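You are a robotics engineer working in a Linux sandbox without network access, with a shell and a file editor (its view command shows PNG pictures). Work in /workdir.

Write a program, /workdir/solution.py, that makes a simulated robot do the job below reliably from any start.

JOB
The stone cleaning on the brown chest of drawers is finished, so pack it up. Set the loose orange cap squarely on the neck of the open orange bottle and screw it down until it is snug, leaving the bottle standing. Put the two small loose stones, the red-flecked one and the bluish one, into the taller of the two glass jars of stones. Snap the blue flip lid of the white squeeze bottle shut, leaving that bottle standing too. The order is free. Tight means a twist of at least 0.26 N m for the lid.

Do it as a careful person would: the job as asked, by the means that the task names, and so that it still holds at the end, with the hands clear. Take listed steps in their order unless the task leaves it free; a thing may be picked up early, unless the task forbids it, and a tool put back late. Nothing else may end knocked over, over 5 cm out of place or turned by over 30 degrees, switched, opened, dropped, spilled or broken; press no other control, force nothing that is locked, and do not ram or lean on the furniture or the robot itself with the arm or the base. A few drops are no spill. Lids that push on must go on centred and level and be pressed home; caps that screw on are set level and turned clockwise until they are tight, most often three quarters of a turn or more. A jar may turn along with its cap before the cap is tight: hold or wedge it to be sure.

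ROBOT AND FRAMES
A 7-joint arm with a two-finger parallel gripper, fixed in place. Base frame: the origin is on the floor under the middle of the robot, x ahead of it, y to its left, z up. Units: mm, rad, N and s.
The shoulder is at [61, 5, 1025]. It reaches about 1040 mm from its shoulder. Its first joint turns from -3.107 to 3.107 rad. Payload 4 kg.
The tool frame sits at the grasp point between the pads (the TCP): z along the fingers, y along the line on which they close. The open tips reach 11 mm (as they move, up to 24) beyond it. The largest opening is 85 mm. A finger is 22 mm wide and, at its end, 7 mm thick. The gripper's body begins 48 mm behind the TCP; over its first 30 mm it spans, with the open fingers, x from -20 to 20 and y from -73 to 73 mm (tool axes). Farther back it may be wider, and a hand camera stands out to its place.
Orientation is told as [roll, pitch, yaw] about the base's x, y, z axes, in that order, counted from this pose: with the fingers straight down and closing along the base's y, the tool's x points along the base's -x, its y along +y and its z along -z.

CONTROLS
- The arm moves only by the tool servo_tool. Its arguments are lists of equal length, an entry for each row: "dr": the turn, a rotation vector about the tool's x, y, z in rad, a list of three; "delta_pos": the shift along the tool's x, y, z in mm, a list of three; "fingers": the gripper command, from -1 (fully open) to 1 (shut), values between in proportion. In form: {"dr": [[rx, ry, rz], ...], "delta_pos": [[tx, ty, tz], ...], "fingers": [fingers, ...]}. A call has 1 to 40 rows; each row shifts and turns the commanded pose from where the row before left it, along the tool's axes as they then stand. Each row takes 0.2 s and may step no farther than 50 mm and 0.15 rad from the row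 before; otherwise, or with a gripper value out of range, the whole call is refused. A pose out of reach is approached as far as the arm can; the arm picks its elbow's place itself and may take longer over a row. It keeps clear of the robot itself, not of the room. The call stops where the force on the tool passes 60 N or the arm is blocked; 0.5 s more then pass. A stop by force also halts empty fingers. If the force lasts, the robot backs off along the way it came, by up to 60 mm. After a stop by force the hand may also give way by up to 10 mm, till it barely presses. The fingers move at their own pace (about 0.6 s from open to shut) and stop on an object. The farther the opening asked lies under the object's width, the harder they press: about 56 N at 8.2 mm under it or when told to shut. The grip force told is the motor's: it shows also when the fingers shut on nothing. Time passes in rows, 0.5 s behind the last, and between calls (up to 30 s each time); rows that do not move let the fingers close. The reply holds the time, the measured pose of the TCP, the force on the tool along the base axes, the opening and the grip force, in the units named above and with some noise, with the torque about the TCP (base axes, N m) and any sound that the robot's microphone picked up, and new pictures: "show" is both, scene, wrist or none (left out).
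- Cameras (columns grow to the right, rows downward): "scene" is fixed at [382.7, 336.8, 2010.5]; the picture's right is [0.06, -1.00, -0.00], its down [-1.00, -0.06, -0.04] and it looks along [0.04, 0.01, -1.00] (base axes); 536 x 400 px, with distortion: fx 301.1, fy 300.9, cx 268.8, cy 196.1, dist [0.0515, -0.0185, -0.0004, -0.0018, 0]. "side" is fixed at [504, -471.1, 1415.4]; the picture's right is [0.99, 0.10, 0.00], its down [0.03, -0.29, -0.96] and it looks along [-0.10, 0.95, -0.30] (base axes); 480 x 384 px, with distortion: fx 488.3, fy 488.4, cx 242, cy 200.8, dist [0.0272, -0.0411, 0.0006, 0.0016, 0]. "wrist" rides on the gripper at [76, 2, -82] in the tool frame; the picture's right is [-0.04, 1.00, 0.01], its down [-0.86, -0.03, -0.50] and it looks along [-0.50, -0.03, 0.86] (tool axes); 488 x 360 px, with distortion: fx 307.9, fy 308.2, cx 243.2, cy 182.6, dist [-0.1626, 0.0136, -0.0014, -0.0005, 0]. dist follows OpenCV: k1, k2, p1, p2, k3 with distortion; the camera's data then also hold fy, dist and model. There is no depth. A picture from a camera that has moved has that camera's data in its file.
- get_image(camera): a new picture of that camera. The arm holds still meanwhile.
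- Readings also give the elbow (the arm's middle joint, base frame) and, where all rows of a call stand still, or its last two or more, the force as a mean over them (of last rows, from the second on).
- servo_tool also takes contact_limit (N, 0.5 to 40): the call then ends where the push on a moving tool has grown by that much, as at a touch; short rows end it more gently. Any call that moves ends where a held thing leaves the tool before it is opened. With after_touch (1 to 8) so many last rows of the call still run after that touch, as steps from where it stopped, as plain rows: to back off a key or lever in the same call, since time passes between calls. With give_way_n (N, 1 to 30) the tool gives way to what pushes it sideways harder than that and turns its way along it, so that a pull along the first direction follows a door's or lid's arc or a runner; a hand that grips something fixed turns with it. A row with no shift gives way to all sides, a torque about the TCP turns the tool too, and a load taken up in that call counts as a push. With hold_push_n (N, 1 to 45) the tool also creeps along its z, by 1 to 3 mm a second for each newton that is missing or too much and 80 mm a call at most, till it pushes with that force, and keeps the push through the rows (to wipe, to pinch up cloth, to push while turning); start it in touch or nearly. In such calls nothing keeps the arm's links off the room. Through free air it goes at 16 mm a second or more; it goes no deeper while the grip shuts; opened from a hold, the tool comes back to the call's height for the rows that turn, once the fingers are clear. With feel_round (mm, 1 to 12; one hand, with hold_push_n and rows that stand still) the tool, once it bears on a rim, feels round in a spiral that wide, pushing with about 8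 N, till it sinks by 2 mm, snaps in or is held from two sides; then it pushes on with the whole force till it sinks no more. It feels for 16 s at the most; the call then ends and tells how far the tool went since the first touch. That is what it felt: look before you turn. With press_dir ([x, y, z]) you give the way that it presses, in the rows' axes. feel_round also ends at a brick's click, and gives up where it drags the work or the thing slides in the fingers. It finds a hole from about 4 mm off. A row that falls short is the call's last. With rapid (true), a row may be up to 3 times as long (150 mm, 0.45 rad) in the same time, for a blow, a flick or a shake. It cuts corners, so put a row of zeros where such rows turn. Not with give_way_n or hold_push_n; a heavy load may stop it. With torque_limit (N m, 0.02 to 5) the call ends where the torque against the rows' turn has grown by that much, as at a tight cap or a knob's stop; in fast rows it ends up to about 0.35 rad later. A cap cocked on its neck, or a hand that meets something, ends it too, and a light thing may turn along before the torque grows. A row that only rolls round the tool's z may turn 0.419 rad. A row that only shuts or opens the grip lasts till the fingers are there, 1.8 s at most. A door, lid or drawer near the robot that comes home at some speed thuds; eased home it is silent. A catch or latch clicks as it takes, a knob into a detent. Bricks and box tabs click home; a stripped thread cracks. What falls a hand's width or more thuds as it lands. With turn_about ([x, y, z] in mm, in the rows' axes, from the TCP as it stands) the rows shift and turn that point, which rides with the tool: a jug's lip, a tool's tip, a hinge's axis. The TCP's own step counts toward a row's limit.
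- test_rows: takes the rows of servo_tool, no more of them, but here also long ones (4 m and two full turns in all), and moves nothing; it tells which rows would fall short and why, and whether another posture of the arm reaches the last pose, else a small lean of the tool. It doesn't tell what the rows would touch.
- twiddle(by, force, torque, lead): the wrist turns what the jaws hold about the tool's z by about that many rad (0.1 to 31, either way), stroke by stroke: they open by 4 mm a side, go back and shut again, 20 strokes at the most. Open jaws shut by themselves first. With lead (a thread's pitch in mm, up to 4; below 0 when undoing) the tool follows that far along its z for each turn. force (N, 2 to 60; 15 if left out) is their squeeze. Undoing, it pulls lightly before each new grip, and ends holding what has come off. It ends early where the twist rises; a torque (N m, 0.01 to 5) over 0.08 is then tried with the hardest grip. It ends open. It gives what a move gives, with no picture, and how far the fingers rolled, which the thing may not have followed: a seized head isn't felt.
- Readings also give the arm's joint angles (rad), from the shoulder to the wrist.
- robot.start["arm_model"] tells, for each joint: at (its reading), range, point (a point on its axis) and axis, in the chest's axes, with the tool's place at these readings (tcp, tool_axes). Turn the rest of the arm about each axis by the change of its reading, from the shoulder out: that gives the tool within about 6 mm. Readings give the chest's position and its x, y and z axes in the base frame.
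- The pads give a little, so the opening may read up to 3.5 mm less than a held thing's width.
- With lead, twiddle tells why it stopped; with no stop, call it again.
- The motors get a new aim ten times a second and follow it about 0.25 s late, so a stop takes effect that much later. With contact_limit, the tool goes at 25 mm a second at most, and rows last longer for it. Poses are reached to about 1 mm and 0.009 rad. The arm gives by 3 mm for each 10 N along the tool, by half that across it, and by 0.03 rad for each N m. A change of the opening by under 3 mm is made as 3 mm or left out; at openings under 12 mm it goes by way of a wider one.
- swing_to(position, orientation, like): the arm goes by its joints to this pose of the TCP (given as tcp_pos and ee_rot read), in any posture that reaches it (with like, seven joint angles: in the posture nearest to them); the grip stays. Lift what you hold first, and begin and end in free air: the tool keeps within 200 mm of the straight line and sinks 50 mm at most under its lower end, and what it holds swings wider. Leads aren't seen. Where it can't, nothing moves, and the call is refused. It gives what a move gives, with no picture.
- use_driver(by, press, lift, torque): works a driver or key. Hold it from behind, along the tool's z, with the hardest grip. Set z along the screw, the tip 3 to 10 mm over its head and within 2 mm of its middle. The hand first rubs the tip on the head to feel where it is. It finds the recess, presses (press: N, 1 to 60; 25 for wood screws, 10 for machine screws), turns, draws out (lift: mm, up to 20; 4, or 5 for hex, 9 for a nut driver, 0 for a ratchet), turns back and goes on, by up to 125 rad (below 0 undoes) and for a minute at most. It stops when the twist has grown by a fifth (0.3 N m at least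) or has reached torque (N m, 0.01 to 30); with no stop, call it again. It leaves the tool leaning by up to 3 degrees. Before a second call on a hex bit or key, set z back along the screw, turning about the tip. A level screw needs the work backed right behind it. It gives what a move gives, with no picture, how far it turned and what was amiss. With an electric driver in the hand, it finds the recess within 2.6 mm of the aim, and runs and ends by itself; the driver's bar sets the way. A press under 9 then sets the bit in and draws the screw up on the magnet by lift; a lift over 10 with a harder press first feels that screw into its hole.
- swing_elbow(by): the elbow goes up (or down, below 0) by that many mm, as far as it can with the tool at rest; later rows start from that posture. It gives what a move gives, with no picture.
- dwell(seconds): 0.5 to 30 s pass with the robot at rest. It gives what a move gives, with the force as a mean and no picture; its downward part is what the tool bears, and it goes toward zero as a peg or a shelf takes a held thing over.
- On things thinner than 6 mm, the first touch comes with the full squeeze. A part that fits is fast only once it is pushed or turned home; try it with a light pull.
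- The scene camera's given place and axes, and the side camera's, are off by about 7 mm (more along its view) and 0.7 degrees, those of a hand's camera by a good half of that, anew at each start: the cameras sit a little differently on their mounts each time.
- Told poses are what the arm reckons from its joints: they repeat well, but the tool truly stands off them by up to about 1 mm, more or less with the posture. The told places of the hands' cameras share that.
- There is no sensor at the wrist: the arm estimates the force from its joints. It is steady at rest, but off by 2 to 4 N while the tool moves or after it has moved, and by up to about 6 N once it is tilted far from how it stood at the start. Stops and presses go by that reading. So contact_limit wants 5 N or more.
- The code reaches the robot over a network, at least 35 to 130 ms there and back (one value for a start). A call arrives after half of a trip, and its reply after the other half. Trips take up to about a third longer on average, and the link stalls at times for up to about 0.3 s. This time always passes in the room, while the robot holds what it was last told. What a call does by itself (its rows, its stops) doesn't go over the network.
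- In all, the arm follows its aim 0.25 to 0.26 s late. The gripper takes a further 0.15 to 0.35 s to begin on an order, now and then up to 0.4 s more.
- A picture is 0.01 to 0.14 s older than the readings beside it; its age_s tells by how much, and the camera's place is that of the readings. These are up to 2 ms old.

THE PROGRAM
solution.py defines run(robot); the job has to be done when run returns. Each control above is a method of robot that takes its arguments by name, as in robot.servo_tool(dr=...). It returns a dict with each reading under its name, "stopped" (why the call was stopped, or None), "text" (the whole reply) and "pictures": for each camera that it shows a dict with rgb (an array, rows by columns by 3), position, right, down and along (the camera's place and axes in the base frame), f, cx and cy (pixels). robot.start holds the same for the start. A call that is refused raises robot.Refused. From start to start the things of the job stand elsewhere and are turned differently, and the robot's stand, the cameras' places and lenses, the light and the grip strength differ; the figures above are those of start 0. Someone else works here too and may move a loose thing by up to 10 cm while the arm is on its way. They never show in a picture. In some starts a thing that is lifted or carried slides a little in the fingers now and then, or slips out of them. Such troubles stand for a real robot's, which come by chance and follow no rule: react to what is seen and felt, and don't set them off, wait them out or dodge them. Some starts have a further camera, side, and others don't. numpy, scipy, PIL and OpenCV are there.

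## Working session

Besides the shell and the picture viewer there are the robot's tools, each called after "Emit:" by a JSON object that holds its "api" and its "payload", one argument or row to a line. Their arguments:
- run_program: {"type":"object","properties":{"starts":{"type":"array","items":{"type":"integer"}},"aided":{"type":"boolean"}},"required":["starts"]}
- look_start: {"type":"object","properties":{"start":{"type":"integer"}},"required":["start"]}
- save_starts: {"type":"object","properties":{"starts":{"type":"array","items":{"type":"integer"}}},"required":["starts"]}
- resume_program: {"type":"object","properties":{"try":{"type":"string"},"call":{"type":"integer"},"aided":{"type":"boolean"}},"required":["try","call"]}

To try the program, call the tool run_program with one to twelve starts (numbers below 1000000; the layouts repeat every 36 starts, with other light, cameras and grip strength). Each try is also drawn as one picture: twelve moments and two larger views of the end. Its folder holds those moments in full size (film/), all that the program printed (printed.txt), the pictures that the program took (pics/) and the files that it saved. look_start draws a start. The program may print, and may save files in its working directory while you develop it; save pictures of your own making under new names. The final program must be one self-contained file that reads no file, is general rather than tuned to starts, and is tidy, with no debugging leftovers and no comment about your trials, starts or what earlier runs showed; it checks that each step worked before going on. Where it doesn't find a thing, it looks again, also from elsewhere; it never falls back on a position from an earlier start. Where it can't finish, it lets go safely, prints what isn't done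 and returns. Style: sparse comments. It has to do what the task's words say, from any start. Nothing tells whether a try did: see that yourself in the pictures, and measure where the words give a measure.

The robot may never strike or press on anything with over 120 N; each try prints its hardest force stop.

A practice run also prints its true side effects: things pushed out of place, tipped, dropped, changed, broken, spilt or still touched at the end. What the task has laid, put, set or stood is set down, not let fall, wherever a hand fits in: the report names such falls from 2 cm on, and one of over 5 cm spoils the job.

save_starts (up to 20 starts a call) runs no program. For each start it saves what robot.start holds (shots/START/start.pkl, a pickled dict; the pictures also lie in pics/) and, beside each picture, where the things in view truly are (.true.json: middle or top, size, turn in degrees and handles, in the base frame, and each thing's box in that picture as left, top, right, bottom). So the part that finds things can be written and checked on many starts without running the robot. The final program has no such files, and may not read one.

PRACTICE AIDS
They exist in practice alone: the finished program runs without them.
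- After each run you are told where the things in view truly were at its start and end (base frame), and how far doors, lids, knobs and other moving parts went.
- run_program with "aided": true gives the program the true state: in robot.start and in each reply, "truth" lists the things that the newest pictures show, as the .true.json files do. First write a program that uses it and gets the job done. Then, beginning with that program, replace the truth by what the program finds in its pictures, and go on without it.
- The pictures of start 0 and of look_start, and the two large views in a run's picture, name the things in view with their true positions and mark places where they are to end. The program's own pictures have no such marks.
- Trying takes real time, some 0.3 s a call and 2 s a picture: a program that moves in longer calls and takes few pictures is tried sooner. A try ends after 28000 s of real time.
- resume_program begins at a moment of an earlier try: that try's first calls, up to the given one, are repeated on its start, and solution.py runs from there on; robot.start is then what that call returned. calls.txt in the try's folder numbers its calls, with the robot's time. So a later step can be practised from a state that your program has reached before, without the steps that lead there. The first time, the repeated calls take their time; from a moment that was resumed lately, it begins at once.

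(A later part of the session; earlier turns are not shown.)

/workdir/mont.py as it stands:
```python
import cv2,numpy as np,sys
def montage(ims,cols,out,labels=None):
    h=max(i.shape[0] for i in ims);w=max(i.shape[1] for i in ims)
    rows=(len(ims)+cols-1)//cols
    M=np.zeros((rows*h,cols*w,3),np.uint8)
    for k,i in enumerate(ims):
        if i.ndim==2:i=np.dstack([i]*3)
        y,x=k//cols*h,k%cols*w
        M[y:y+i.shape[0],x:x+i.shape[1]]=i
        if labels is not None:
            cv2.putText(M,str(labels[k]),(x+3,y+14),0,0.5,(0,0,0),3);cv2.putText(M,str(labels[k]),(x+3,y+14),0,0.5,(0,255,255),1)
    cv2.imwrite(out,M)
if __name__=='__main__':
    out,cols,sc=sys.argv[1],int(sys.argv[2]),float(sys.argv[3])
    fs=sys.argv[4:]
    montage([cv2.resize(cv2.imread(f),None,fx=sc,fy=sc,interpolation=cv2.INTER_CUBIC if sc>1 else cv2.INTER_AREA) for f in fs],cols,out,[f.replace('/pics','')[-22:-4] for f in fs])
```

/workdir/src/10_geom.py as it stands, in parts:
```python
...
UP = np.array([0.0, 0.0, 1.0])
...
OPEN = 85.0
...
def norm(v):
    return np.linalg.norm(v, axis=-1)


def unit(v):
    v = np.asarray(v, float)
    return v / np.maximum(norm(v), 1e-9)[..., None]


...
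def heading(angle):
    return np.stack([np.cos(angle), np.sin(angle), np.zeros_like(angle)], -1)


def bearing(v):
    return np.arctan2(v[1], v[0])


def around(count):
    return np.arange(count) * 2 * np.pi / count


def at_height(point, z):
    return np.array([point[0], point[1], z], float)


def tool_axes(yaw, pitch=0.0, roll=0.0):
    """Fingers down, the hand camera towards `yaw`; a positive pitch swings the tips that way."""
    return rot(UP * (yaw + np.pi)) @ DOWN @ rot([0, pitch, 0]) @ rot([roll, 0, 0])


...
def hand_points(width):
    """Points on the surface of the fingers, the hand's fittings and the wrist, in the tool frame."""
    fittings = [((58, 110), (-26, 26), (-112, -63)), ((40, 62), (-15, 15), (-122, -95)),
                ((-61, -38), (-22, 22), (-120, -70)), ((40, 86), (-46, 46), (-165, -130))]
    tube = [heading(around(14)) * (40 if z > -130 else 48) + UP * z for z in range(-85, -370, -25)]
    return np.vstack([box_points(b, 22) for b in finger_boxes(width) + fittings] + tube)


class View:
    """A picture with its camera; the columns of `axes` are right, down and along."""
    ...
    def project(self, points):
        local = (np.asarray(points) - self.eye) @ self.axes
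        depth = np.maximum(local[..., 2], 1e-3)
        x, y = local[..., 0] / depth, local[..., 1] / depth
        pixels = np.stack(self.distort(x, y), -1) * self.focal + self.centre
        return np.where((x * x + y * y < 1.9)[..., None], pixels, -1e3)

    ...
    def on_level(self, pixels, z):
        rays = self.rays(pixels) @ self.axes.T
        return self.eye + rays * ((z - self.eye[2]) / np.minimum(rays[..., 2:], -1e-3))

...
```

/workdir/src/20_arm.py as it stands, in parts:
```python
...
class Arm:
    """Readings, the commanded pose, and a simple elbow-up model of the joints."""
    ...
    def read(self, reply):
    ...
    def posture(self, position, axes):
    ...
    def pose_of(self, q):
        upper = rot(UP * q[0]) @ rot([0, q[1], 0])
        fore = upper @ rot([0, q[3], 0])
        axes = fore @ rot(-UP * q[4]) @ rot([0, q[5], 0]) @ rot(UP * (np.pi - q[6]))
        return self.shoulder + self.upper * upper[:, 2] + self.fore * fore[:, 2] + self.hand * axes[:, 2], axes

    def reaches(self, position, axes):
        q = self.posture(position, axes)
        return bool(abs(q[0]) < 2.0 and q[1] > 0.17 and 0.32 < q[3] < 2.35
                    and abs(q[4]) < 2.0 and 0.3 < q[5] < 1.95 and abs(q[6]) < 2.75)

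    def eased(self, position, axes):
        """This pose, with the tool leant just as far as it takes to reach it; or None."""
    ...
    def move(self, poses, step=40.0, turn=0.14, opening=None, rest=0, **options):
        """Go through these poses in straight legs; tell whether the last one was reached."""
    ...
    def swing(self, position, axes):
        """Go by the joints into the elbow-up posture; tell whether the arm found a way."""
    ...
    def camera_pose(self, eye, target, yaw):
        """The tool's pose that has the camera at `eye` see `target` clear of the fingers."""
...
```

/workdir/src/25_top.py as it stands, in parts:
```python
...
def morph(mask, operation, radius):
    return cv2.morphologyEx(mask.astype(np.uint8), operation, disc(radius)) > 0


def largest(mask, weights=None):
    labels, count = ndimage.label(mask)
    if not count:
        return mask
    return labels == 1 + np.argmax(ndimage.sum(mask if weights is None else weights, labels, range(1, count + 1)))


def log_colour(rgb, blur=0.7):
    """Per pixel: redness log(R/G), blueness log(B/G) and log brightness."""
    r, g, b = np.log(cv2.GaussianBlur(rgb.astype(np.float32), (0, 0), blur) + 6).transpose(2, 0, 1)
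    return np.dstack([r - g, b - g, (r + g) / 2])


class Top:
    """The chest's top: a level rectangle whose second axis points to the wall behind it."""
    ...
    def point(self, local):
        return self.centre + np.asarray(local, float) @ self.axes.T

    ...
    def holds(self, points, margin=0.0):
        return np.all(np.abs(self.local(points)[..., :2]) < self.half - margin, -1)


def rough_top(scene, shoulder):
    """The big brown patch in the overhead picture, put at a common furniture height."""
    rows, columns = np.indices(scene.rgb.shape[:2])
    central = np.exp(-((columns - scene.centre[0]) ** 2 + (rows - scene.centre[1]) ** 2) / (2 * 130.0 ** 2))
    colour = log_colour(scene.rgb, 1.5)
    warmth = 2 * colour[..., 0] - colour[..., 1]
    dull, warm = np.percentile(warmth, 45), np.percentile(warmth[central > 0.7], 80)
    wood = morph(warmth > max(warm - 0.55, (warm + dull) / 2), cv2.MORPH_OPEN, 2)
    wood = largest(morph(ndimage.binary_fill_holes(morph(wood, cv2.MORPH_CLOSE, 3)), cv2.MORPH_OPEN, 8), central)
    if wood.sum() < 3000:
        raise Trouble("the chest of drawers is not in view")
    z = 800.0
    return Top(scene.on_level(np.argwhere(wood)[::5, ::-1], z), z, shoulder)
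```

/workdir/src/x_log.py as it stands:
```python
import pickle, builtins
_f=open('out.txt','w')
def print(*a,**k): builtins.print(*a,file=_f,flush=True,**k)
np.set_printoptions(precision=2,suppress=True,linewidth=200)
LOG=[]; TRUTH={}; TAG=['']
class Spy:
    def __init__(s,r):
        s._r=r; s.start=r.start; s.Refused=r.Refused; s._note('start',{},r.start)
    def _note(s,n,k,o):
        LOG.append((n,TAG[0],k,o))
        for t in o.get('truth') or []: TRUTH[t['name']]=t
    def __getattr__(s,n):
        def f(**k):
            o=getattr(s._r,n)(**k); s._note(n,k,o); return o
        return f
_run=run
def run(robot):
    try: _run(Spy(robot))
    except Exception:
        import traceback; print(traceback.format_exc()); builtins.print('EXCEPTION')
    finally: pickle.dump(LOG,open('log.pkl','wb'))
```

Emit:
{"api": "save_starts", "payload": {
  "starts": [72,73,74,75,76,77,78,79,80,81,82,83,84,85,86,87,88,89,90,91]
}}

```text
shots/72: start.pkl, pics/000_scene.true.json, pics/000_wrist.true.json, pics/000_side.true.json
shots/73: start.pkl, pics/000_scene.true.json, pics/000_wrist.true.json, pics/000_side.true.json
shots/74: start.pkl, pics/000_scene.true.json, pics/000_wrist.true.json, pics/000_side.true.json
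shots/75: start.pkl, pics/000_scene.true.json, pics/000_wrist.true.json, pics/000_side.true.json
shots/76: start.pkl, pics/000_scene.true.json, pics/000_wrist.true.json, pics/000_side.true.json
shots/77: start.pkl, pics/000_scene.true.json, pics/000_wrist.true.json, pics/000_side.true.json
shots/78: start.pkl, pics/000_scene.true.json, pics/000_wrist.true.json, pics/000_side.true.json
shots/79: start.pkl, pics/000_scene.true.json, pics/000_wrist.true.json, pics/000_side.true.json
shots/80: start.pkl, pics/000_scene.true.json, pics/000_wrist.true.json, pics/000_side.true.json
shots/81: start.pkl, pics/000_scene.true.json, pics/000_wrist.true.json, pics/000_side.true.json
shots/82: start.pkl, pics/000_scene.true.json, pics/000_wrist.true.json, pics/000_side.true.json
shots/83: start.pkl, pics/000_scene.true.json, pics/000_wrist.true.json, pics/000_side.true.json
shots/84: start.pkl, pics/000_scene.true.json, pics/000_wrist.true.json, pics/000_side.true.json
shots/85: start.pkl, pics/000_scene.true.json, pics/000_wrist.true.json, pics/000_side.true.json
shots/86: start.pkl, pics/000_scene.true.json, pics/000_wrist.true.json, pics/000_side.true.json
shots/87: start.pkl, pics/000_scene.true.json, pics/000_wrist.true.json, pics/000_side.true.json
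shots/88: start.pkl, pics/000_scene.true.json, pics/000_wrist.true.json, pics/000_side.true.json
shots/89: start.pkl, pics/000_scene.true.json, pics/000_wrist.true.json, pics/000_side.true.json
shots/90: start.pkl, pics/000_scene.true.json, pics/000_wrist.true.json, pics/000_side.true.json
shots/91: start.pkl, pics/000_scene.true.json, pics/000_wrist.true.json, pics/000_side.true.json
```

```bash
cd /workdir; python3 - <<'E'
s=open('src/25_top.py').read()
a=s.index('    warmth = 2'); b=s.index('    wood = largest(')
s=s[:a]+'''    warmth = 3 * colour[..., 0] - colour[..., 1]
    wood = morph(warmth > 0.5 * np.percentile(warmth[central > 0.7], 80), cv2.MORPH_OPEN, 2)
'''+s[b:]
open('src/25_top.py','w').write(s)
E
cat > t2.py <<'E'
import pickle
for f in ['10_geom','20_arm','25_top']: exec(open(f'src/{f}.py').read())
from mont import montage
ims=[]
for l in range(20):
  for s in (l,l+36,l+72):
    d=pickle.load(open(f'shots/{s}/start.pkl','rb')); v=View(d['pictures']['scene'])
    t=rough_top(v,np.array([60,0,1025.])); im=v.rgb[...,::-1].copy()
    cv2.polylines(im,[v.project(t.point([[a*t.half[0],b*t.half[1],0] for a,b in [(1,1),(1,-1),(-1,-1),(-1,1)]])).astype(np.int32)],False,(0,0,255),2)
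    if s>=36: ims.append((s,cv2.resize(im,None,fx=.5,fy=.5,interpolation=cv2.INTER_AREA)))
    if 'side' not in d['pictures']: print('noside',s)
montage([i for s,i in ims],7,'v/a.png',[s for s,i in ims])
E
python3 t2.py
```

```text
(no output)
```

View /workdir/v/a.png

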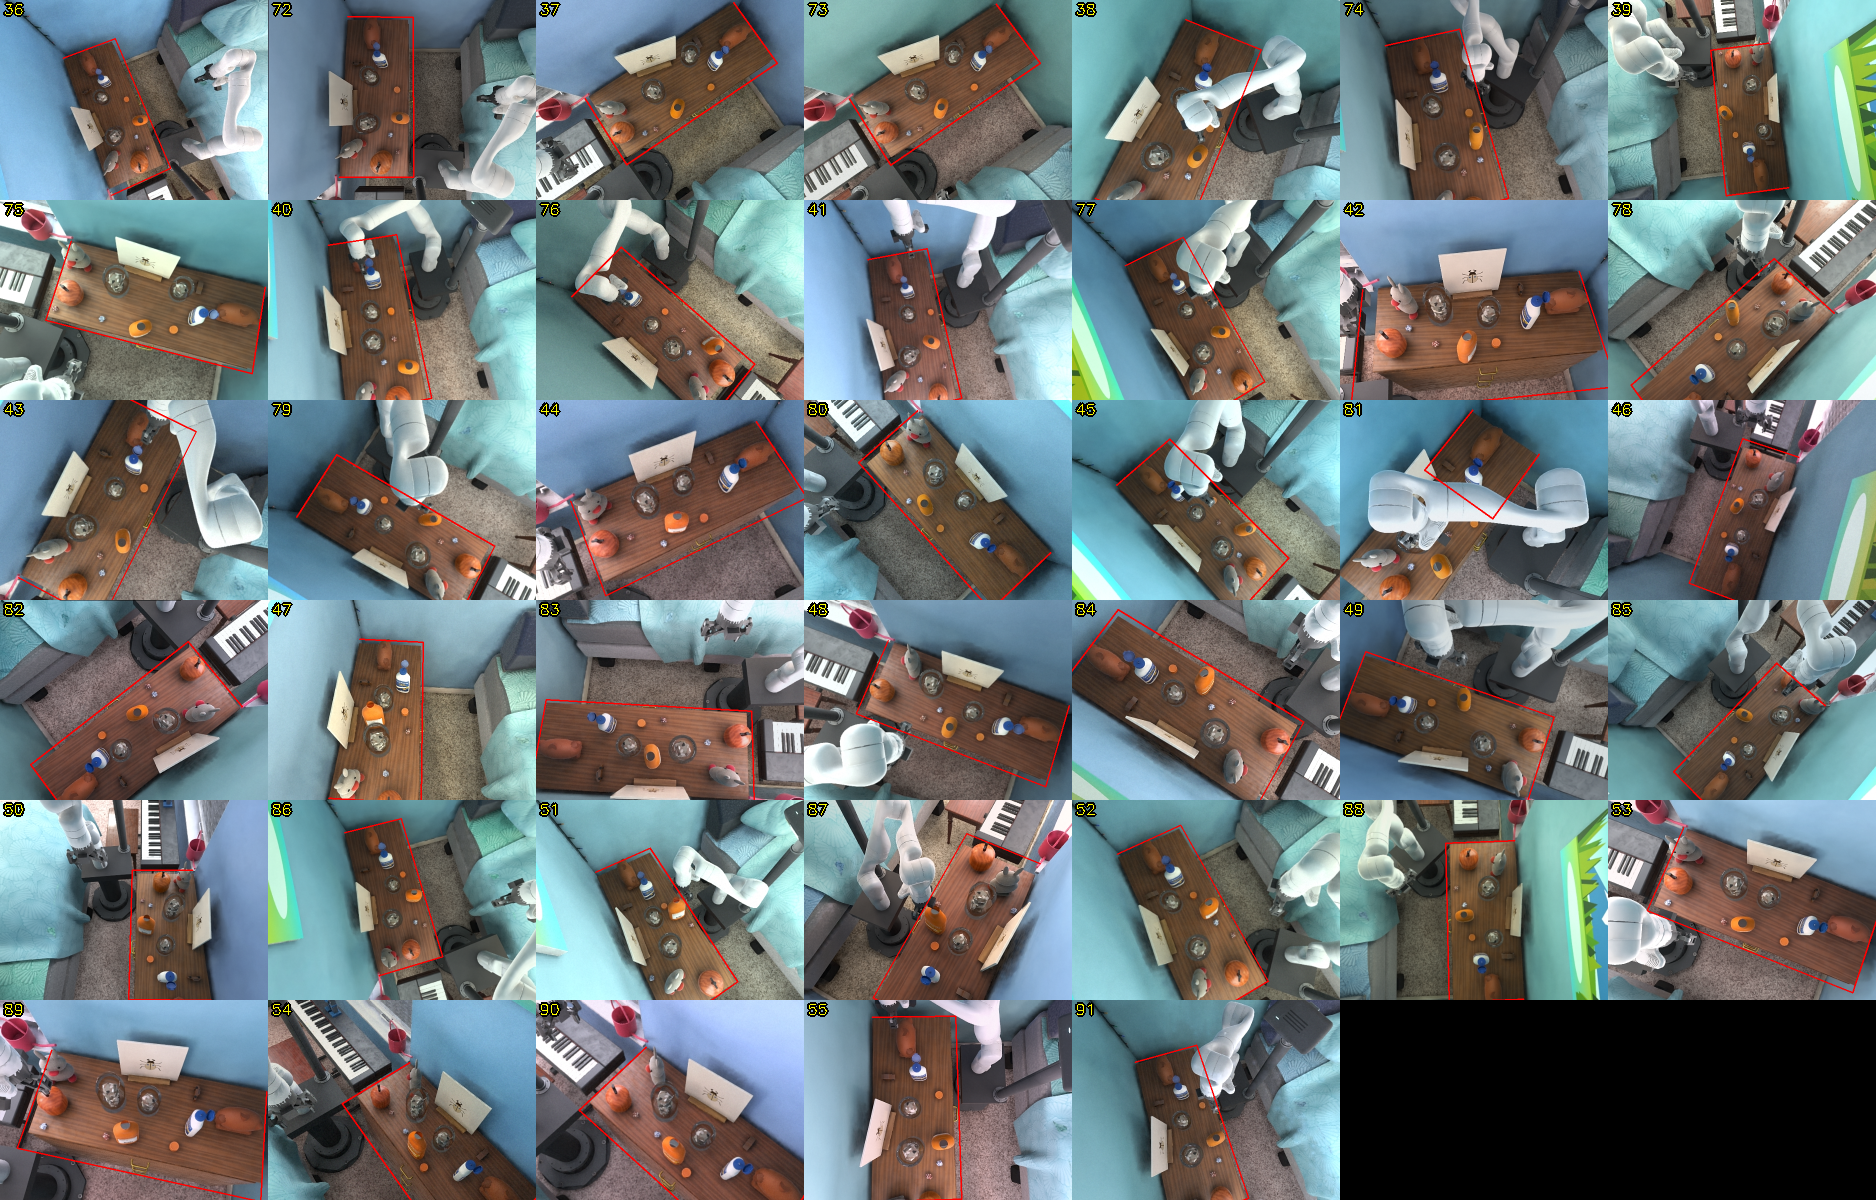

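```bash
cd /workdir; python3 - <<'E'
s=open('src/25_top.py').read()
a=s.index('def largest'); b=s.index('def log_colour')
s=s[:a]+'''def largest(mask, weights=None, share=1.0):
    """The biggest patch of a mask, and any others that have this share of its size."""
    labels, count = ndimage.label(mask)
    if not count:
        return mask
    sizes = ndimage.sum(mask if weights is None else weights, labels, range(1, count + 1))
    return np.isin(labels, 1 + np.flatnonzero(sizes >= share * sizes.max()))


'''+s[b:]
s=s.replace("    wood = largest(morph(ndimage.binary_fill_holes(morph(wood, cv2.MORPH_CLOSE, 3)), cv2.MORPH_OPEN, 8), central)\n","    wood = ndimage.binary_fill_holes(morph(wood, cv2.MORPH_CLOSE, 3))\n    wood = largest(morph(wood, cv2.MORPH_OPEN, 8), central, 0.25)\n")
open('src/25_top.py','w').write(s)
E
cat > src/27_room.py <<'E'
class Room:
    """Distances to the chest, the two walls of its corner and whatever stands on it."""

    CELL = 5.0

    def __init__(self, top, heights):
        """`heights` gives, for points of the top, how high above them things reach."""
        self.top = top
        self.low = np.array([-top.half[0] - 150, -top.half[1] - 150, -20.0])
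        high = np.array([top.half[0] + 40, top.half[1] + 40, 460.0])
        x, y, z = (np.arange(lo, hi, self.CELL) for lo, hi in zip(self.low, high))
        local = np.stack(np.meshgrid(x, y, [0.0], indexing="ij"), -1)[:, :, 0]
        level = np.where(top.holds(top.point(local), -20), heights(top.point(local)), -10.0)
        level[np.any(local[..., :2] > top.half + 10, -1)] = np.inf
        self.distance = ndimage.distance_transform_edt(z > level[..., None]).astype(np.float32) * self.CELL

    def gaps(self, points):
        cells = np.round((self.top.local(points) - self.low) / self.CELL).astype(int)
        return self.distance[tuple(np.clip(cells, 0, np.array(self.distance.shape) - 1).T)]

    def clearance(self, poses, body):
        return min(self.gaps(position + body @ axes.T).min() for position, axes in poses)


E
cat > src/e6.py <<'E'
class Job:
    def __init__(self,robot):
        self.robot=robot; self.arm=Arm(robot); self.body=hand_points(OPEN)
    def route(self,*poses):
        arm=self.arm; path=[]
        for a,b in zip(poses,poses[1:]):
            a,b=arm.posture(*a),arm.posture(*b)
            n=int(np.abs((a-b)*[3,3,0,2,1,1,.6]).max()/0.2)+2
            path+=[arm.pose_of(a+(b-a)*t) for t in np.linspace(0,1,n+1)[1:]]
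        return path
    def travel(self,pose,**k):
        arm=self.arm
        need=min(25,self.room.clearance([arm.aim,pose],self.body)-3)
        for lift in (0,50,100,150):
            via=[arm.eased(p+UP*lift,a) for p,a in (arm.aim,pose)] if lift else []
            if None in via: continue
            path=self.route(arm.aim,*via,pose)
            if self.room.clearance(path,self.body)>=need: break
        else: print('no way'); return
        ok=arm.move(path,rest=2,**k)
        if abs(arm.joints[2])>0.35: print('recentre',arm.joints[2],arm.swing(*pose))
        if not ok or lift: print(TAG,ok,lift,arm.joints,arm.stopped)
    def view_pose(self,eye,target,spin=0.0):
        arm=self.arm
        away=at_height(eye-arm.shoulder,0)
        easy=at_height(arm.shoulder+heading(np.clip(bearing(away),-1.2,1.2))*470,eye[2]+60)
        for pull in np.arange(0,1.01,0.04):
            found=[]
            for y in around(24):
                p=arm.camera_pose(eye+(easy-eye)*pull,target,y); q=arm.posture(*p)
                if arm.reaches(*p) and q[1]>0.22 and abs(q[0])<1.5 and abs(q[6])<2.2 and p[1][2,2]<-0.45 and self.room.clearance([p],self.body)>25:
                    found.append((abs(q[6]-spin)+norm(q-arm.joints),p))
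            if found: return min(found,key=lambda f:f[0])[1]
    def look(self,eye,target,spin=0.0):
        p=self.view_pose(eye,target,spin)
        if p is None: print('no view',TAG); return
        self.travel(p,show='wrist')
def unknown(top,extra=0):
    return Room(top,lambda p: np.where(top.local(p)[...,1]>top.half[1]-110,350,275)+extra)
def run(robot):
    j=Job(robot); arm=j.arm
    top=rough_top(View(robot.start['pictures']['scene']),arm.shoulder)
    j.room=unknown(top,70)
    if arm.position[2]<1250: arm.move([(at_height(arm.position,1250),arm.axes)])
    azm=bearing(arm.position-arm.shoulder); spin=np.clip(arm.posture(*arm.pose)[6],-2.0,2.0)
    for r,z,k in [(440,1260,1),(400,1260,1),(440,1260,.5),(400,1230,0),(460,1230,1)]:
        ok=arm.swing(at_height(arm.shoulder+heading(azm)*r,z),tool_axes(azm+spin*k))
        if ok: break
        print('swing refused')
    near=np.clip(top.local(arm.shoulder)[0],-150,150)
    TAG[0]='first'
    for i,(s,w) in enumerate([(-150,1.5*np.sign(spin)),(0,0),(150,-1.5*np.sign(spin))]):
        j.look(top.point([near+s,-120+abs(s)*0.3,600]),top.point([near*0.7,0,0]),w)
    z=TRUTH['tall jar']['foot_top_z'][0]
    v=View(robot.start['pictures']['scene'])
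    corners=top.point([[a*top.half[0],b*top.half[1],0] for a in(1,-1) for b in (1,-1)])
    top=Top(v.on_level(v.project(corners),z),z,arm.shoulder)
    j.room=unknown(top)
    TAG[0]='survey'
    for b,ss in [(-0.9,[.6,.25,-.1,-.45,-.8]),(0.2,[-.9,-.6,-.3,0,.3,.6])]:
        for s in ss:
            j.look(top.point([s*top.half[0],b*top.half[1],500]),top.point([s*0.8*top.half[0],0,0]))
    robot.get_image(camera='scene')
    for n,h in [('cream cleanser flip lid',230),('cleaner bottle',200),('tall jar',220)]:
        TAG[0]=n; t=TRUTH[n]
        c=np.array(t['pivot']) if 'pivot' in t else at_height(t['centre'],t['foot_top_z'][1])
        away=unit(at_height(c-arm.shoulder,0)); side=np.cross(UP,away)
        for u,w in [(-30,90),(-90,0),(-30,-90),(30,0)]:
            j.look(c+away*u+side*w+UP*h,c)
    TAG[0]='end'
    j.look(top.point([near,-top.half[1]-50,560]),top.point([near,-top.half[1]-550,0]))
E
cat src/10_geom.py src/20_arm.py src/25_top.py src/27_room.py src/e6.py src/x_log.py > solution.py
```

```text
(no output)
```

Emit:
{"api": "run_program", "payload": {
  "starts": [1,2,3,4,7,8,11,13,15,16,18,19],
  "aided": true
}}

```text
start 1: the program ran to its end; ended at 104 s after 34 calls; force stops 0; side effects: none; picture: runs/010_start1/film.png
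truly, at the start (base frame, mm): cleaner bottle middle [545.0, 262.0, 871.0], turned -147.0 degrees; jasper stone middle [394.0, 250.0, 764.0], turned -73.0 degrees; tall jar middle [504.0, 398.0, 864.0], turned -75.0 degrees; sodalite stone middle [333.0, 268.0, 763.0], turned -21.0 degrees; cream cleanser flip lid middle [880.0, 340.0, 953.0], turned to 125.2 degrees (shut 0.0, open 150.0); field stone middle [502.0, 398.0, 902.0], turned 47.0 degrees; field stone middle [507.0, 396.0, 876.0], turned 82.0 degrees; field stone middle [503.0, 400.0, 850.0], turned -5.0 degrees; wooden urn middle [253.0, 340.0, 841.0], turned -93.0 degrees; sock rabbit middle [284.0, 455.0, 870.0], turned -38.0 degrees; field stone middle [506.0, 393.0, 823.0], turned -67.0 degrees; field stone middle [505.0, 397.0, 797.0], turned -79.0 degrees
truly, at the end (base frame, mm): cleaner bottle middle [545.0, 262.0, 871.0], turned -147.0 degrees; jasper stone middle [394.0, 250.0, 764.0], turned -73.0 degrees; tall jar middle [504.0, 398.0, 864.0], turned -75.0 degrees; sodalite stone middle [333.0, 268.0, 763.0], turned -21.0 degrees; cream cleanser flip lid middle [880.0, 340.0, 953.0], turned to 125.2 degrees (shut 0.0, open 150.0)
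truly, parts that move: cream cleanser flip lid turns from 0 (shut) to 150 (open) degrees: 125.2 at the start, 125.2 to 125.2 on the way, 125.2 at the end

start 2: the program ran to its end; ended at 85 s after 29 calls; force stops 0; side effects: none; picture: runs/010_start2/film.png
truly, at the start (base frame, mm): cleaner bottle middle [533.0, 107.0, 987.0], turned -146.0 degrees; jasper stone middle [708.0, 152.0, 865.0], turned 38.0 degrees; tall jar middle [703.0, 55.0, 980.0], turned 143.0 degrees; sodalite stone middle [607.0, 188.0, 865.0], turned -70.0 degrees; cream cleanser flip lid middle [380.0, -248.0, 1088.0], turned to 119.1 degrees (shut 0.0, open 150.0); lid middle [433.0, -6.0, 867.0], turned 137.0 degrees; cream cleanser middle [402.0, -222.0, 962.0], turned 139.0 degrees; field stone middle [530.0, -173.0, 963.0], turned 57.0 degrees; field stone middle [529.0, -172.0, 933.0], turned -170.0 degrees; short jar middle [529.0, -171.0, 945.0], turned 169.0 degrees; field stone middle [527.0, -169.0, 903.0], turned 9.0 degrees; field stone middle [529.0, -169.0, 873.0], turned -165.0 degrees; field stone middle [706.0, 56.0, 1023.0], turned -95.0 degrees; field stone middle [699.0, 54.0, 993.0], turned -60.0 degrees; field stone middle [706.0, 53.0, 963.0], turned -147.0 degrees; field stone middle [698.0, 58.0, 933.0], turned 152.0 degrees
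truly, at the end (base frame, mm): cleaner bottle middle [533.0, 107.0, 987.0], turned -146.0 degrees; jasper stone middle [708.0, 152.0, 865.0], turned 38.0 degrees; tall jar middle [703.0, 55.0, 980.0], turned 143.0 degrees; sodalite stone middle [607.0, 188.0, 865.0], turned -70.0 degrees; cream cleanser flip lid middle [380.0, -248.0, 1088.0], turned to 119.1 degrees (shut 0.0, open 150.0); field stone middle [706.0, 56.0, 1023.0], turned -95.0 degrees; field stone middle [699.0, 54.0, 993.0], turned -60.0 degrees; field stone middle [706.0, 53.0, 963.0], turned -147.0 degrees; field stone middle [698.0, 58.0, 933.0], turned 152.0 degrees; field stone middle [702.0, 54.0, 903.0], turned 139.0 degrees; mounted sketch middle [739.0, -159.0, 1012.0], turned -137.0 degrees; field stone middle [704.0, 54.0, 873.0], turned 6.0 degrees; sock rabbit middle [886.0, 173.0, 997.0], turned -169.0 degrees; field stone middle [530.0, -173.0, 963.0], turned 57.0 degrees; short jar middle [529.0, -171.0, 945.0], turned 169.0 degrees; field stone middle [529.0, -172.0, 933.0], turned -170.0 degrees
truly, parts that move: cream cleanser flip lid turns from 0 (shut) to 150 (open) degrees: 119.1 at the start, 119.1 to 119.1 on the way, 119.1 at the end

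start 3: the program ran to its end; ended at 101 s after 38 calls; force stops 0; side effects: none; picture: runs/010_start3/film.png
truly, at the start (base frame, mm): cleaner bottle middle [494.0, 334.0, 871.0], turned -142.0 degrees; jasper stone middle [97.0, 291.0, 765.0], turned -171.0 degrees; tall jar middle [330.0, 487.0, 864.0], turned -93.0 degrees; sodalite stone middle [316.0, 323.0, 764.0], turned -142.0 degrees; cream cleanser flip lid middle [739.0, 474.0, 950.0], turned to 137.1 degrees (shut 0.0, open 150.0); field stone middle [328.0, 488.0, 902.0], turned 28.0 degrees; field stone middle [333.0, 485.0, 876.0], turned 64.0 degrees; wooden urn middle [147.0, 378.0, 845.0], turned -106.0 degrees; field stone middle [330.0, 490.0, 850.0], turned -23.0 degrees; field stone middle [330.0, 482.0, 824.0], turned -85.0 degrees; sock rabbit middle [121.0, 522.0, 881.0], turned 11.0 degrees
truly, at the end (base frame, mm): cleaner bottle middle [494.0, 334.0, 871.0], turned -142.0 degrees; jasper stone middle [97.0, 291.0, 765.0], turned -171.0 degrees; tall jar middle [330.0, 487.0, 864.0], turned -93.0 degrees; sodalite stone middle [316.0, 323.0, 764.0], turned -142.0 degrees; cream cleanser flip lid middle [739.0, 474.0, 950.0], turned to 137.1 degrees (shut 0.0, open 150.0)
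truly, parts that move: cream cleanser flip lid turns from 0 (shut) to 150 (open) degrees: 137.1 at the start, 137.1 to 137.1 on the way, 137.1 at the end

start 4: the program ran to its end; ended at 76 s after 30 calls; force stops 0; side effects: none; picture: runs/010_start4/film.png
truly, at the start (base frame, mm): cleaner bottle middle [387.0, 639.0, 995.0], turned 158.0 degrees; jasper stone middle [421.0, 458.0, 873.0], turned 108.0 degrees; tall jar middle [534.0, 467.0, 988.0], turned -167.0 degrees; sodalite stone middle [507.0, 573.0, 873.0], turned -5.0 degrees; cream cleanser flip lid middle [454.0, 56.0, 1096.0], turned to 145.3 degrees (shut 0.0, open 150.0); cream cleanser middle [457.0, 99.0, 974.0], turned 176.0 degrees; field stone middle [514.0, 287.0, 971.0], turned 82.0 degrees; baseball glove middle [505.0, -98.0, 947.0], turned 176.0 degrees; field stone middle [512.0, 287.0, 941.0], turned -145.0 degrees; short jar middle [511.0, 288.0, 953.0], turned -166.0 degrees; model car middle [628.0, 87.0, 874.0], turned 176.0 degrees; field stone middle [509.0, 289.0, 911.0], turned 34.0 degrees; field stone middle [511.0, 290.0, 881.0], turned -140.0 degrees; lid middle [397.0, 293.0, 875.0], turned 173.0 degrees; mounted sketch middle [703.0, 328.0, 1032.0], turned -93.0 degrees; field stone middle [535.0, 469.0, 1031.0], turned -45.0 degrees
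truly, at the end (base frame, mm): cleaner bottle middle [387.0, 639.0, 995.0], turned 158.0 degrees; jasper stone middle [421.0, 458.0, 873.0], turned 108.0 degrees; tall jar middle [534.0, 467.0, 988.0], turned -167.0 degrees; sodalite stone middle [507.0, 573.0, 873.0], turned -5.0 degrees; cream cleanser flip lid middle [454.0, 56.0, 1096.0], turned to 145.3 degrees (shut 0.0, open 150.0); field stone middle [535.0, 469.0, 1031.0], turned -45.0 degrees; field stone middle [532.0, 463.0, 1001.0], turned -9.0 degrees; field stone middle [536.0, 467.0, 971.0], turned -96.0 degrees; field stone middle [528.0, 465.0, 941.0], turned -158.0 degrees; field stone middle [514.0, 287.0, 971.0], turned 82.0 degrees; field stone middle [533.0, 465.0, 911.0], turned -171.0 degrees; field stone middle [512.0, 287.0, 941.0], turned -145.0 degrees; short jar middle [511.0, 288.0, 953.0], turned -166.0 degrees; mounted sketch middle [703.0, 328.0, 1032.0], turned -93.0 degrees; field stone middle [509.0, 289.0, 911.0], turned 34.0 degrees; field stone middle [535.0, 466.0, 881.0], turned 56.0 degrees
truly, parts that move: cream cleanser flip lid turns from 0 (shut) to 150 (open) degrees: 145.3 at the start, 145.3 to 145.3 on the way, 145.3 at the end

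start 7: the program ran to its end; ended at 139 s after 41 calls; force stops 0; side effects: none; picture: runs/010_start7/film.png
truly, at the start (base frame, mm): cleaner bottle middle [271.0, 367.0, 862.0], turned 128.0 degrees; jasper stone middle [320.0, 486.0, 756.0], turned 149.0 degrees; tall jar middle [438.0, 413.0, 856.0], turned -169.0 degrees; sodalite stone middle [271.0, 541.0, 756.0], turned 114.0 degrees; cream cleanser flip lid middle [415.0, 40.0, 950.0], turned to 134.6 degrees (shut 0.0, open 150.0); field stone middle [420.0, 202.0, 841.0], turned 52.0 degrees; cream cleanser middle [411.0, 74.0, 842.0], turned -174.0 degrees; field stone middle [419.0, 203.0, 815.0], turned -175.0 degrees; short jar middle [419.0, 205.0, 825.0], turned 163.0 degrees; field stone middle [418.0, 206.0, 789.0], turned 3.0 degrees; field stone middle [438.0, 415.0, 893.0], turned -47.0 degrees; lid middle [322.0, 123.0, 757.0], turned -173.0 degrees; field stone middle [436.0, 410.0, 867.0], turned -12.0 degrees; field stone middle [420.0, 206.0, 763.0], turned -171.0 degrees; mounted sketch middle [571.0, 310.0, 888.0], turned -82.0 degrees; field stone middle [440.0, 413.0, 841.0], turned -99.0 degrees
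truly, at the end (base frame, mm): cleaner bottle middle [271.0, 367.0, 862.0], turned 128.0 degrees; jasper stone middle [320.0, 486.0, 756.0], turned 149.0 degrees; tall jar middle [438.0, 413.0, 856.0], turned -169.0 degrees; sodalite stone middle [271.0, 541.0, 756.0], turned 114.0 degrees; cream cleanser flip lid middle [415.0, 40.0, 950.0], turned to 134.6 degrees (shut 0.0, open 150.0); field stone middle [438.0, 415.0, 893.0], turned -47.0 degrees; field stone middle [436.0, 410.0, 867.0], turned -12.0 degrees; field stone middle [440.0, 413.0, 841.0], turned -99.0 degrees; field stone middle [433.0, 411.0, 815.0], turned -161.0 degrees; mounted sketch middle [571.0, 310.0, 888.0], turned -82.0 degrees; field stone middle [437.0, 412.0, 789.0], turned -173.0 degrees; sock rabbit middle [495.0, 565.0, 873.0], turned -133.0 degrees; field stone middle [420.0, 202.0, 841.0], turned 52.0 degrees; field stone middle [439.0, 412.0, 763.0], turned 53.0 degrees; field stone middle [419.0, 203.0, 815.0], turned -175.0 degrees; short jar middle [419.0, 205.0, 825.0], turned 163.0 degrees
truly, parts that move: cream cleanser flip lid turns from 0 (shut) to 150 (open) degrees: 134.6 at the start, 134.6 to 134.6 on the way, 134.6 at the end

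start 8: the program ran to its end; ended at 103 s after 37 calls; force stops 0; side effects: none; picture: runs/010_start8/film.png
truly, at the start (base frame, mm): cleaner bottle middle [550.0, 304.0, 875.0], turned 158.0 degrees; jasper stone middle [352.0, 359.0, 766.0], turned -14.0 degrees; tall jar middle [482.0, 440.0, 868.0], turned -92.0 degrees; sodalite stone middle [467.0, 262.0, 766.0], turned 84.0 degrees; cream cleanser flip lid middle [874.0, 363.0, 976.0], turned to 104.6 degrees (shut 0.0, open 150.0)
truly, at the end (base frame, mm): cleaner bottle middle [550.0, 304.0, 875.0], turned 158.0 degrees; jasper stone middle [352.0, 359.0, 766.0], turned -14.0 degrees; tall jar middle [482.0, 440.0, 868.0], turned -92.0 degrees; sodalite stone middle [467.0, 262.0, 766.0], turned 84.0 degrees; cream cleanser flip lid middle [874.0, 363.0, 976.0], turned to 104.6 degrees (shut 0.0, open 150.0)
truly, parts that move: cream cleanser flip lid turns from 0 (shut) to 150 (open) degrees: 104.6 at the start, 104.6 to 104.6 on the way, 104.6 at the end

start 11: the program ran to its end; ended at 87 s after 34 calls; force stops 0; side effects: none; picture: runs/010_start11/film.png
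truly, at the start (base frame, mm): cleaner bottle middle [406.0, -624.0, 892.0], turned 8.0 degrees; jasper stone middle [238.0, -575.0, 782.0], turned -122.0 degrees; tall jar middle [382.0, -501.0, 886.0], turned 174.0 degrees; sodalite stone middle [351.0, -371.0, 782.0], turned 111.0 degrees; cream cleanser flip lid middle [247.0, -856.0, 974.0], turned to 123.7 degrees (shut 0.0, open 150.0); sock rabbit middle [489.0, -320.0, 901.0], turned -115.0 degrees; field stone middle [383.0, -499.0, 925.0], turned -64.0 degrees; wooden urn middle [329.0, -242.0, 868.0], turned 175.0 degrees; field stone middle [379.0, -503.0, 898.0], turned -28.0 degrees; field stone middle [384.0, -501.0, 871.0], turned -115.0 degrees; field stone middle [376.0, -501.0, 844.0], turned -177.0 degrees
truly, at the end (base frame, mm): cleaner bottle middle [406.0, -624.0, 892.0], turned 8.0 degrees; jasper stone middle [238.0, -575.0, 782.0], turned -122.0 degrees; tall jar middle [382.0, -501.0, 886.0], turned 174.0 degrees; sodalite stone middle [351.0, -371.0, 782.0], turned 111.0 degrees; cream cleanser flip lid middle [247.0, -856.0, 974.0], turned to 123.7 degrees (shut 0.0, open 150.0)
truly, parts that move: cream cleanser flip lid turns from 0 (shut) to 150 (open) degrees: 123.7 at the start, 123.7 to 123.7 on the way, 123.7 at the end

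start 13: the program ran to its end; ended at 112 s after 35 calls; force stops 0; side effects: none; picture: runs/010_start13/film.png
truly, at the start (base frame, mm): cleaner bottle middle [314.0, -204.0, 870.0], turned 19.0 degrees; jasper stone middle [346.0, 55.0, 763.0], turned -86.0 degrees; tall jar middle [465.0, -63.0, 864.0], turned -178.0 degrees; sodalite stone middle [573.0, 12.0, 762.0], turned -159.0 degrees; cream cleanser flip lid middle [421.0, -466.0, 956.0], turned to 113.1 degrees (shut 0.0, open 150.0); field stone middle [466.0, -62.0, 902.0], turned -57.0 degrees; field stone middle [463.0, -66.0, 875.0], turned -21.0 degrees; field stone middle [468.0, -63.0, 849.0], turned -108.0 degrees; sock rabbit middle [559.0, 119.0, 875.0], turned -166.0 degrees; field stone middle [460.0, -64.0, 822.0], turned -170.0 degrees; wooden urn middle [376.0, 149.0, 840.0], turned -172.0 degrees; field stone middle [465.0, -64.0, 796.0], turned 178.0 degrees; field stone middle [466.0, -64.0, 769.0], turned 44.0 degrees
truly, at the end (base frame, mm): cleaner bottle middle [314.0, -204.0, 870.0], turned 19.0 degrees; jasper stone middle [346.0, 55.0, 763.0], turned -86.0 degrees; tall jar middle [465.0, -63.0, 864.0], turned -178.0 degrees; sodalite stone middle [573.0, 12.0, 762.0], turned -159.0 degrees; cream cleanser flip lid middle [421.0, -466.0, 956.0], turned to 113.1 degrees (shut 0.0, open 150.0); field stone middle [466.0, -62.0, 902.0], turned -57.0 degrees; field stone middle [463.0, -66.0, 875.0], turned -21.0 degrees; field stone middle [468.0, -63.0, 849.0], turned -108.0 degrees; field stone middle [460.0, -64.0, 822.0], turned -170.0 degrees; mounted sketch middle [592.0, -220.0, 889.0], turned -78.0 degrees; field stone middle [465.0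, -64.0, 796.0], turned 178.0 degrees; field stone middle [466.0, -64.0, 769.0], turned 44.0 degrees; field stone middle [465.0, -332.0, 849.0], turned 15.0 degrees; sock rabbit middle [559.0, 119.0, 875.0], turned -166.0 degrees; field stone middle [464.0, -330.0, 822.0], turned 148.0 degrees; short jar middle [466.0, -329.0, 833.0], turned 127.0 degrees
truly, parts that move: cream cleanser flip lid turns from 0 (shut) to 150 (open) degrees: 113.1 at the start, 113.1 to 113.1 on the way, 113.1 at the end; piano key a sharp seven slides from 0 (shut) to 9 (open) mm: -0 at the start, -0 to -0 on the way, -0 at the end; piano key c eight slides from 0 (shut) to 9 (open) mm: -0 at the start, -0 to -0 on the way, -0 at the end

start 15: the program ran to its end; ended at 91 s after 29 calls; force stops 0; side effects: none; picture: runs/010_start15/film.png
truly, at the start (base frame, mm): cleaner bottle middle [423.0, -36.0, 1007.0], turned -13.0 degrees; jasper stone middle [387.0, 79.0, 885.0], turned -64.0 degrees; tall jar middle [584.0, 137.0, 1000.0], turned 168.0 degrees; sodalite stone middle [771.0, 204.0, 884.0], turned -164.0 degrees; cream cleanser flip lid middle [500.0, -304.0, 1102.0], turned to 124.3 degrees (shut 0.0, open 150.0); field stone middle [566.0, -83.0, 983.0], turned 29.0 degrees; field stone middle [566.0, -81.0, 953.0], turned 162.0 degrees; short jar middle [567.0, -80.0, 965.0], turned 141.0 degrees; lid middle [463.0, -135.0, 886.0], turned 173.0 degrees; field stone middle [566.0, -78.0, 923.0], turned -19.0 degrees; field stone middle [586.0, 139.0, 1044.0], turned -70.0 degrees; field stone middle [580.0, 134.0, 1013.0], turned -35.0 degrees; cream cleanser middle [502.0, -268.0, 979.0], turned 176.0 degrees; field stone middle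 [568.0, -79.0, 893.0], turned 167.0 degrees; field stone middle [587.0, 137.0, 983.0], turned -122.0 degrees; field stone middle [578.0, 138.0, 953.0], turned 176.0 degrees
truly, at the end (base frame, mm): cleaner bottle middle [423.0, -36.0, 1007.0], turned -13.0 degrees; jasper stone middle [387.0, 79.0, 885.0], turned -64.0 degrees; tall jar middle [584.0, 137.0, 1000.0], turned 168.0 degrees; sodalite stone middle [771.0, 204.0, 884.0], turned -164.0 degrees; cream cleanser flip lid middle [500.0, -304.0, 1102.0], turned to 124.3 degrees (shut 0.0, open 150.0); field stone middle [586.0, 139.0, 1044.0], turned -70.0 degrees; field stone middle [580.0, 134.0, 1013.0], turned -35.0 degrees; field stone middle [587.0, 137.0, 983.0], turned -122.0 degrees; field stone middle [578.0, 138.0, 953.0], turned 176.0 degrees; field stone middle [583.0, 136.0, 923.0], turned 164.0 degrees; field stone middle [566.0, -83.0, 983.0], turned 29.0 degrees; mounted sketch middle [737.0, -14.0, 1031.0], turned -100.0 degrees; field stone middle [566.0, -81.0, 953.0], turned 162.0 degrees; short jar middle [567.0, -80.0, 965.0], turned 141.0 degrees; sock rabbit middle [665.0, 303.0, 1001.0], turned -162.0 degrees; field stone middle [585.0, 136.0, 893.0], turned 30.0 degrees
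truly, parts that move: cream cleanser flip lid turns from 0 (shut) to 150 (open) degrees: 124.3 at the start, 124.3 to 124.3 on the way, 124.3 at the end

start 16: the program ran to its end; ended at 88 s after 31 calls; force stops 0; side effects: none; picture: runs/010_start16/film.png
truly, at the start (base frame, mm): cleaner bottle middle [599.0, -73.0, 955.0], turned 54.0 degrees; jasper stone middle [431.0, 11.0, 838.0], turned -86.0 degrees; tall jar middle [584.0, 134.0, 948.0], turned -115.0 degrees; sodalite stone middle [543.0, -27.0, 837.0], turned 76.0 degrees; cream cleanser flip lid middle [863.0, -207.0, 1066.0], turned to 122.9 degrees (shut 0.0, open 150.0)
truly, at the end (base frame, mm): cleaner bottle middle [599.0, -73.0, 955.0], turned 54.0 degrees; jasper stone middle [431.0, 11.0, 838.0], turned -86.0 degrees; tall jar middle [584.0, 134.0, 948.0], turned -115.0 degrees; sodalite stone middle [543.0, -27.0, 837.0], turned 76.0 degrees; cream cleanser flip lid middle [863.0, -207.0, 1066.0], turned to 122.9 degrees (shut 0.0, open 150.0); field stone middle [583.0, 136.0, 990.0], turned 7.0 degrees; field stone middle [586.0, 130.0, 961.0], turned 42.0 degrees; field stone middle [585.0, 137.0, 932.0], turned -45.0 degrees; field stone middle [582.0, 129.0, 903.0], turned -107.0 degrees; sock rabbit middle [516.0, 286.0, 962.0], turned -63.0 degrees; mounted sketch middle [790.0, 146.0, 970.0], turned -49.0 degrees; wooden urn middle [366.0, 192.0, 926.0], turned -163.0 degrees; field stone middle [808.0, -47.0, 932.0], turned 101.0 degrees; field stone middle [806.0, -47.0, 903.0], turned -126.0 degrees; short jar middle [805.0, -46.0, 915.0], turned -147.0 degrees; field stone middle [803.0, -46.0, 874.0], turned 53.0 degrees
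truly, parts that move: cream cleanser flip lid turns from 0 (shut) to 150 (open) degrees: 122.9 at the start, 122.9 to 122.9 on the way, 122.9 at the end

start 18: the program ran to its end; ended at 100 s after 39 calls; force stops 0; side effects: none; picture: runs/010_start18/film.png
truly, at the start (base frame, mm): cleaner bottle middle [607.0, 341.0, 854.0], turned 0.0 degrees; jasper stone middle [370.0, 361.0, 748.0], turned -180.0 degrees; tall jar middle [452.0, 461.0, 848.0], turned -101.0 degrees; sodalite stone middle [499.0, 359.0, 748.0], turned -6.0 degrees; cream cleanser flip lid middle [845.0, 439.0, 948.0], turned to 115.5 degrees (shut 0.0, open 150.0); wooden urn middle [278.0, 357.0, 825.0], turned -114.0 degrees; sock rabbit middle [319.0, 545.0, 854.0], turned -36.0 degrees; field stone middle [450.0, 463.0, 885.0], turned 21.0 degrees
truly, at the end (base frame, mm): cleaner bottle middle [607.0, 341.0, 854.0], turned 0.0 degrees; jasper stone middle [370.0, 361.0, 748.0], turned -180.0 degrees; tall jar middle [452.0, 461.0, 848.0], turned -101.0 degrees; sodalite stone middle [499.0, 359.0, 748.0], turned -6.0 degrees; cream cleanser flip lid middle [845.0, 439.0, 948.0], turned to 115.5 degrees (shut 0.0, open 150.0)
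truly, parts that move: cream cleanser flip lid turns from 0 (shut) to 150 (open) degrees: 115.5 at the start, 115.5 to 115.5 on the way, 115.5 at the end

start 19: the program ran to its end; ended at 79 s after 25 calls; force stops 0; side effects: none; picture: runs/010_start19/film.png
truly, at the start (base frame, mm): cleaner bottle middle [289.0, 414.0, 970.0], turned -171.0 degrees; jasper stone middle [360.0, 594.0, 852.0], turned 148.0 degrees; tall jar middle [438.0, 454.0, 964.0], turned -162.0 degrees; sodalite stone middle [303.0, 532.0, 852.0], turned -33.0 degrees; cream cleanser flip lid middle [402.0, 38.0, 1056.0], turned to 146.0 degrees (shut 0.0, open 150.0); cream cleanser middle [402.0, 77.0, 944.0], turned -180.0 degrees; field stone middle [445.0, 248.0, 947.0], turned 68.0 degrees; baseball glove middle [463.0, -110.0, 923.0], turned -180.0 degrees; field stone middle [444.0, 249.0, 918.0], turned -159.0 degrees; short jar middle [444.0, 251.0, 930.0], turned 180.0 degrees; field stone middle [442.0, 251.0, 889.0], turned 20.0 degrees; lid middle [300.0, 179.0, 854.0], turned 178.0 degrees
truly, at the end (base frame, mm): cleaner bottle middle [289.0, 414.0, 970.0], turned -171.0 degrees; jasper stone middle [360.0, 594.0, 852.0], turned 148.0 degrees; tall jar middle [438.0, 454.0, 964.0], turned -162.0 degrees; sodalite stone middle [303.0, 532.0, 852.0], turned -33.0 degrees; cream cleanser flip lid middle [402.0, 38.0, 1056.0], turned to 146.0 degrees (shut 0.0, open 150.0); field stone middle [438.0, 456.0, 1006.0], turned -41.0 degrees; field stone middle [436.0, 450.0, 977.0], turned -5.0 degrees; field stone middle [440.0, 455.0, 947.0], turned -92.0 degrees; field stone middle [432.0, 451.0, 918.0], turned -154.0 degrees; mounted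 sketch middle [584.0, 357.0, 998.0], turned -102.0 degrees; field stone middle [437.0, 452.0, 889.0], turned -166.0 degrees; field stone middle [445.0, 248.0, 947.0], turned 68.0 degrees; field stone middle [444.0, 249.0, 918.0], turned -159.0 degrees; short jar middle [444.0, 251.0, 930.0], turned 180.0 degrees; field stone middle [439.0, 453.0, 860.0], turned 60.0 degrees; field stone middle [442.0, 251.0, 889.0], turned 20.0 degrees
truly, parts that move: cream cleanser flip lid turns from 0 (shut) to 150 (open) degrees: 146 at the start, 146 to 146 on the way, 146 at the end
```

```bash
cd /workdir; for d in runs/008*; do echo $d $(grep -v 'recentre.*True' $d/out.txt | cut -c1-150); done
```

```text
runs/008*grep: runs/008*/out.txt: No such file or directory
```

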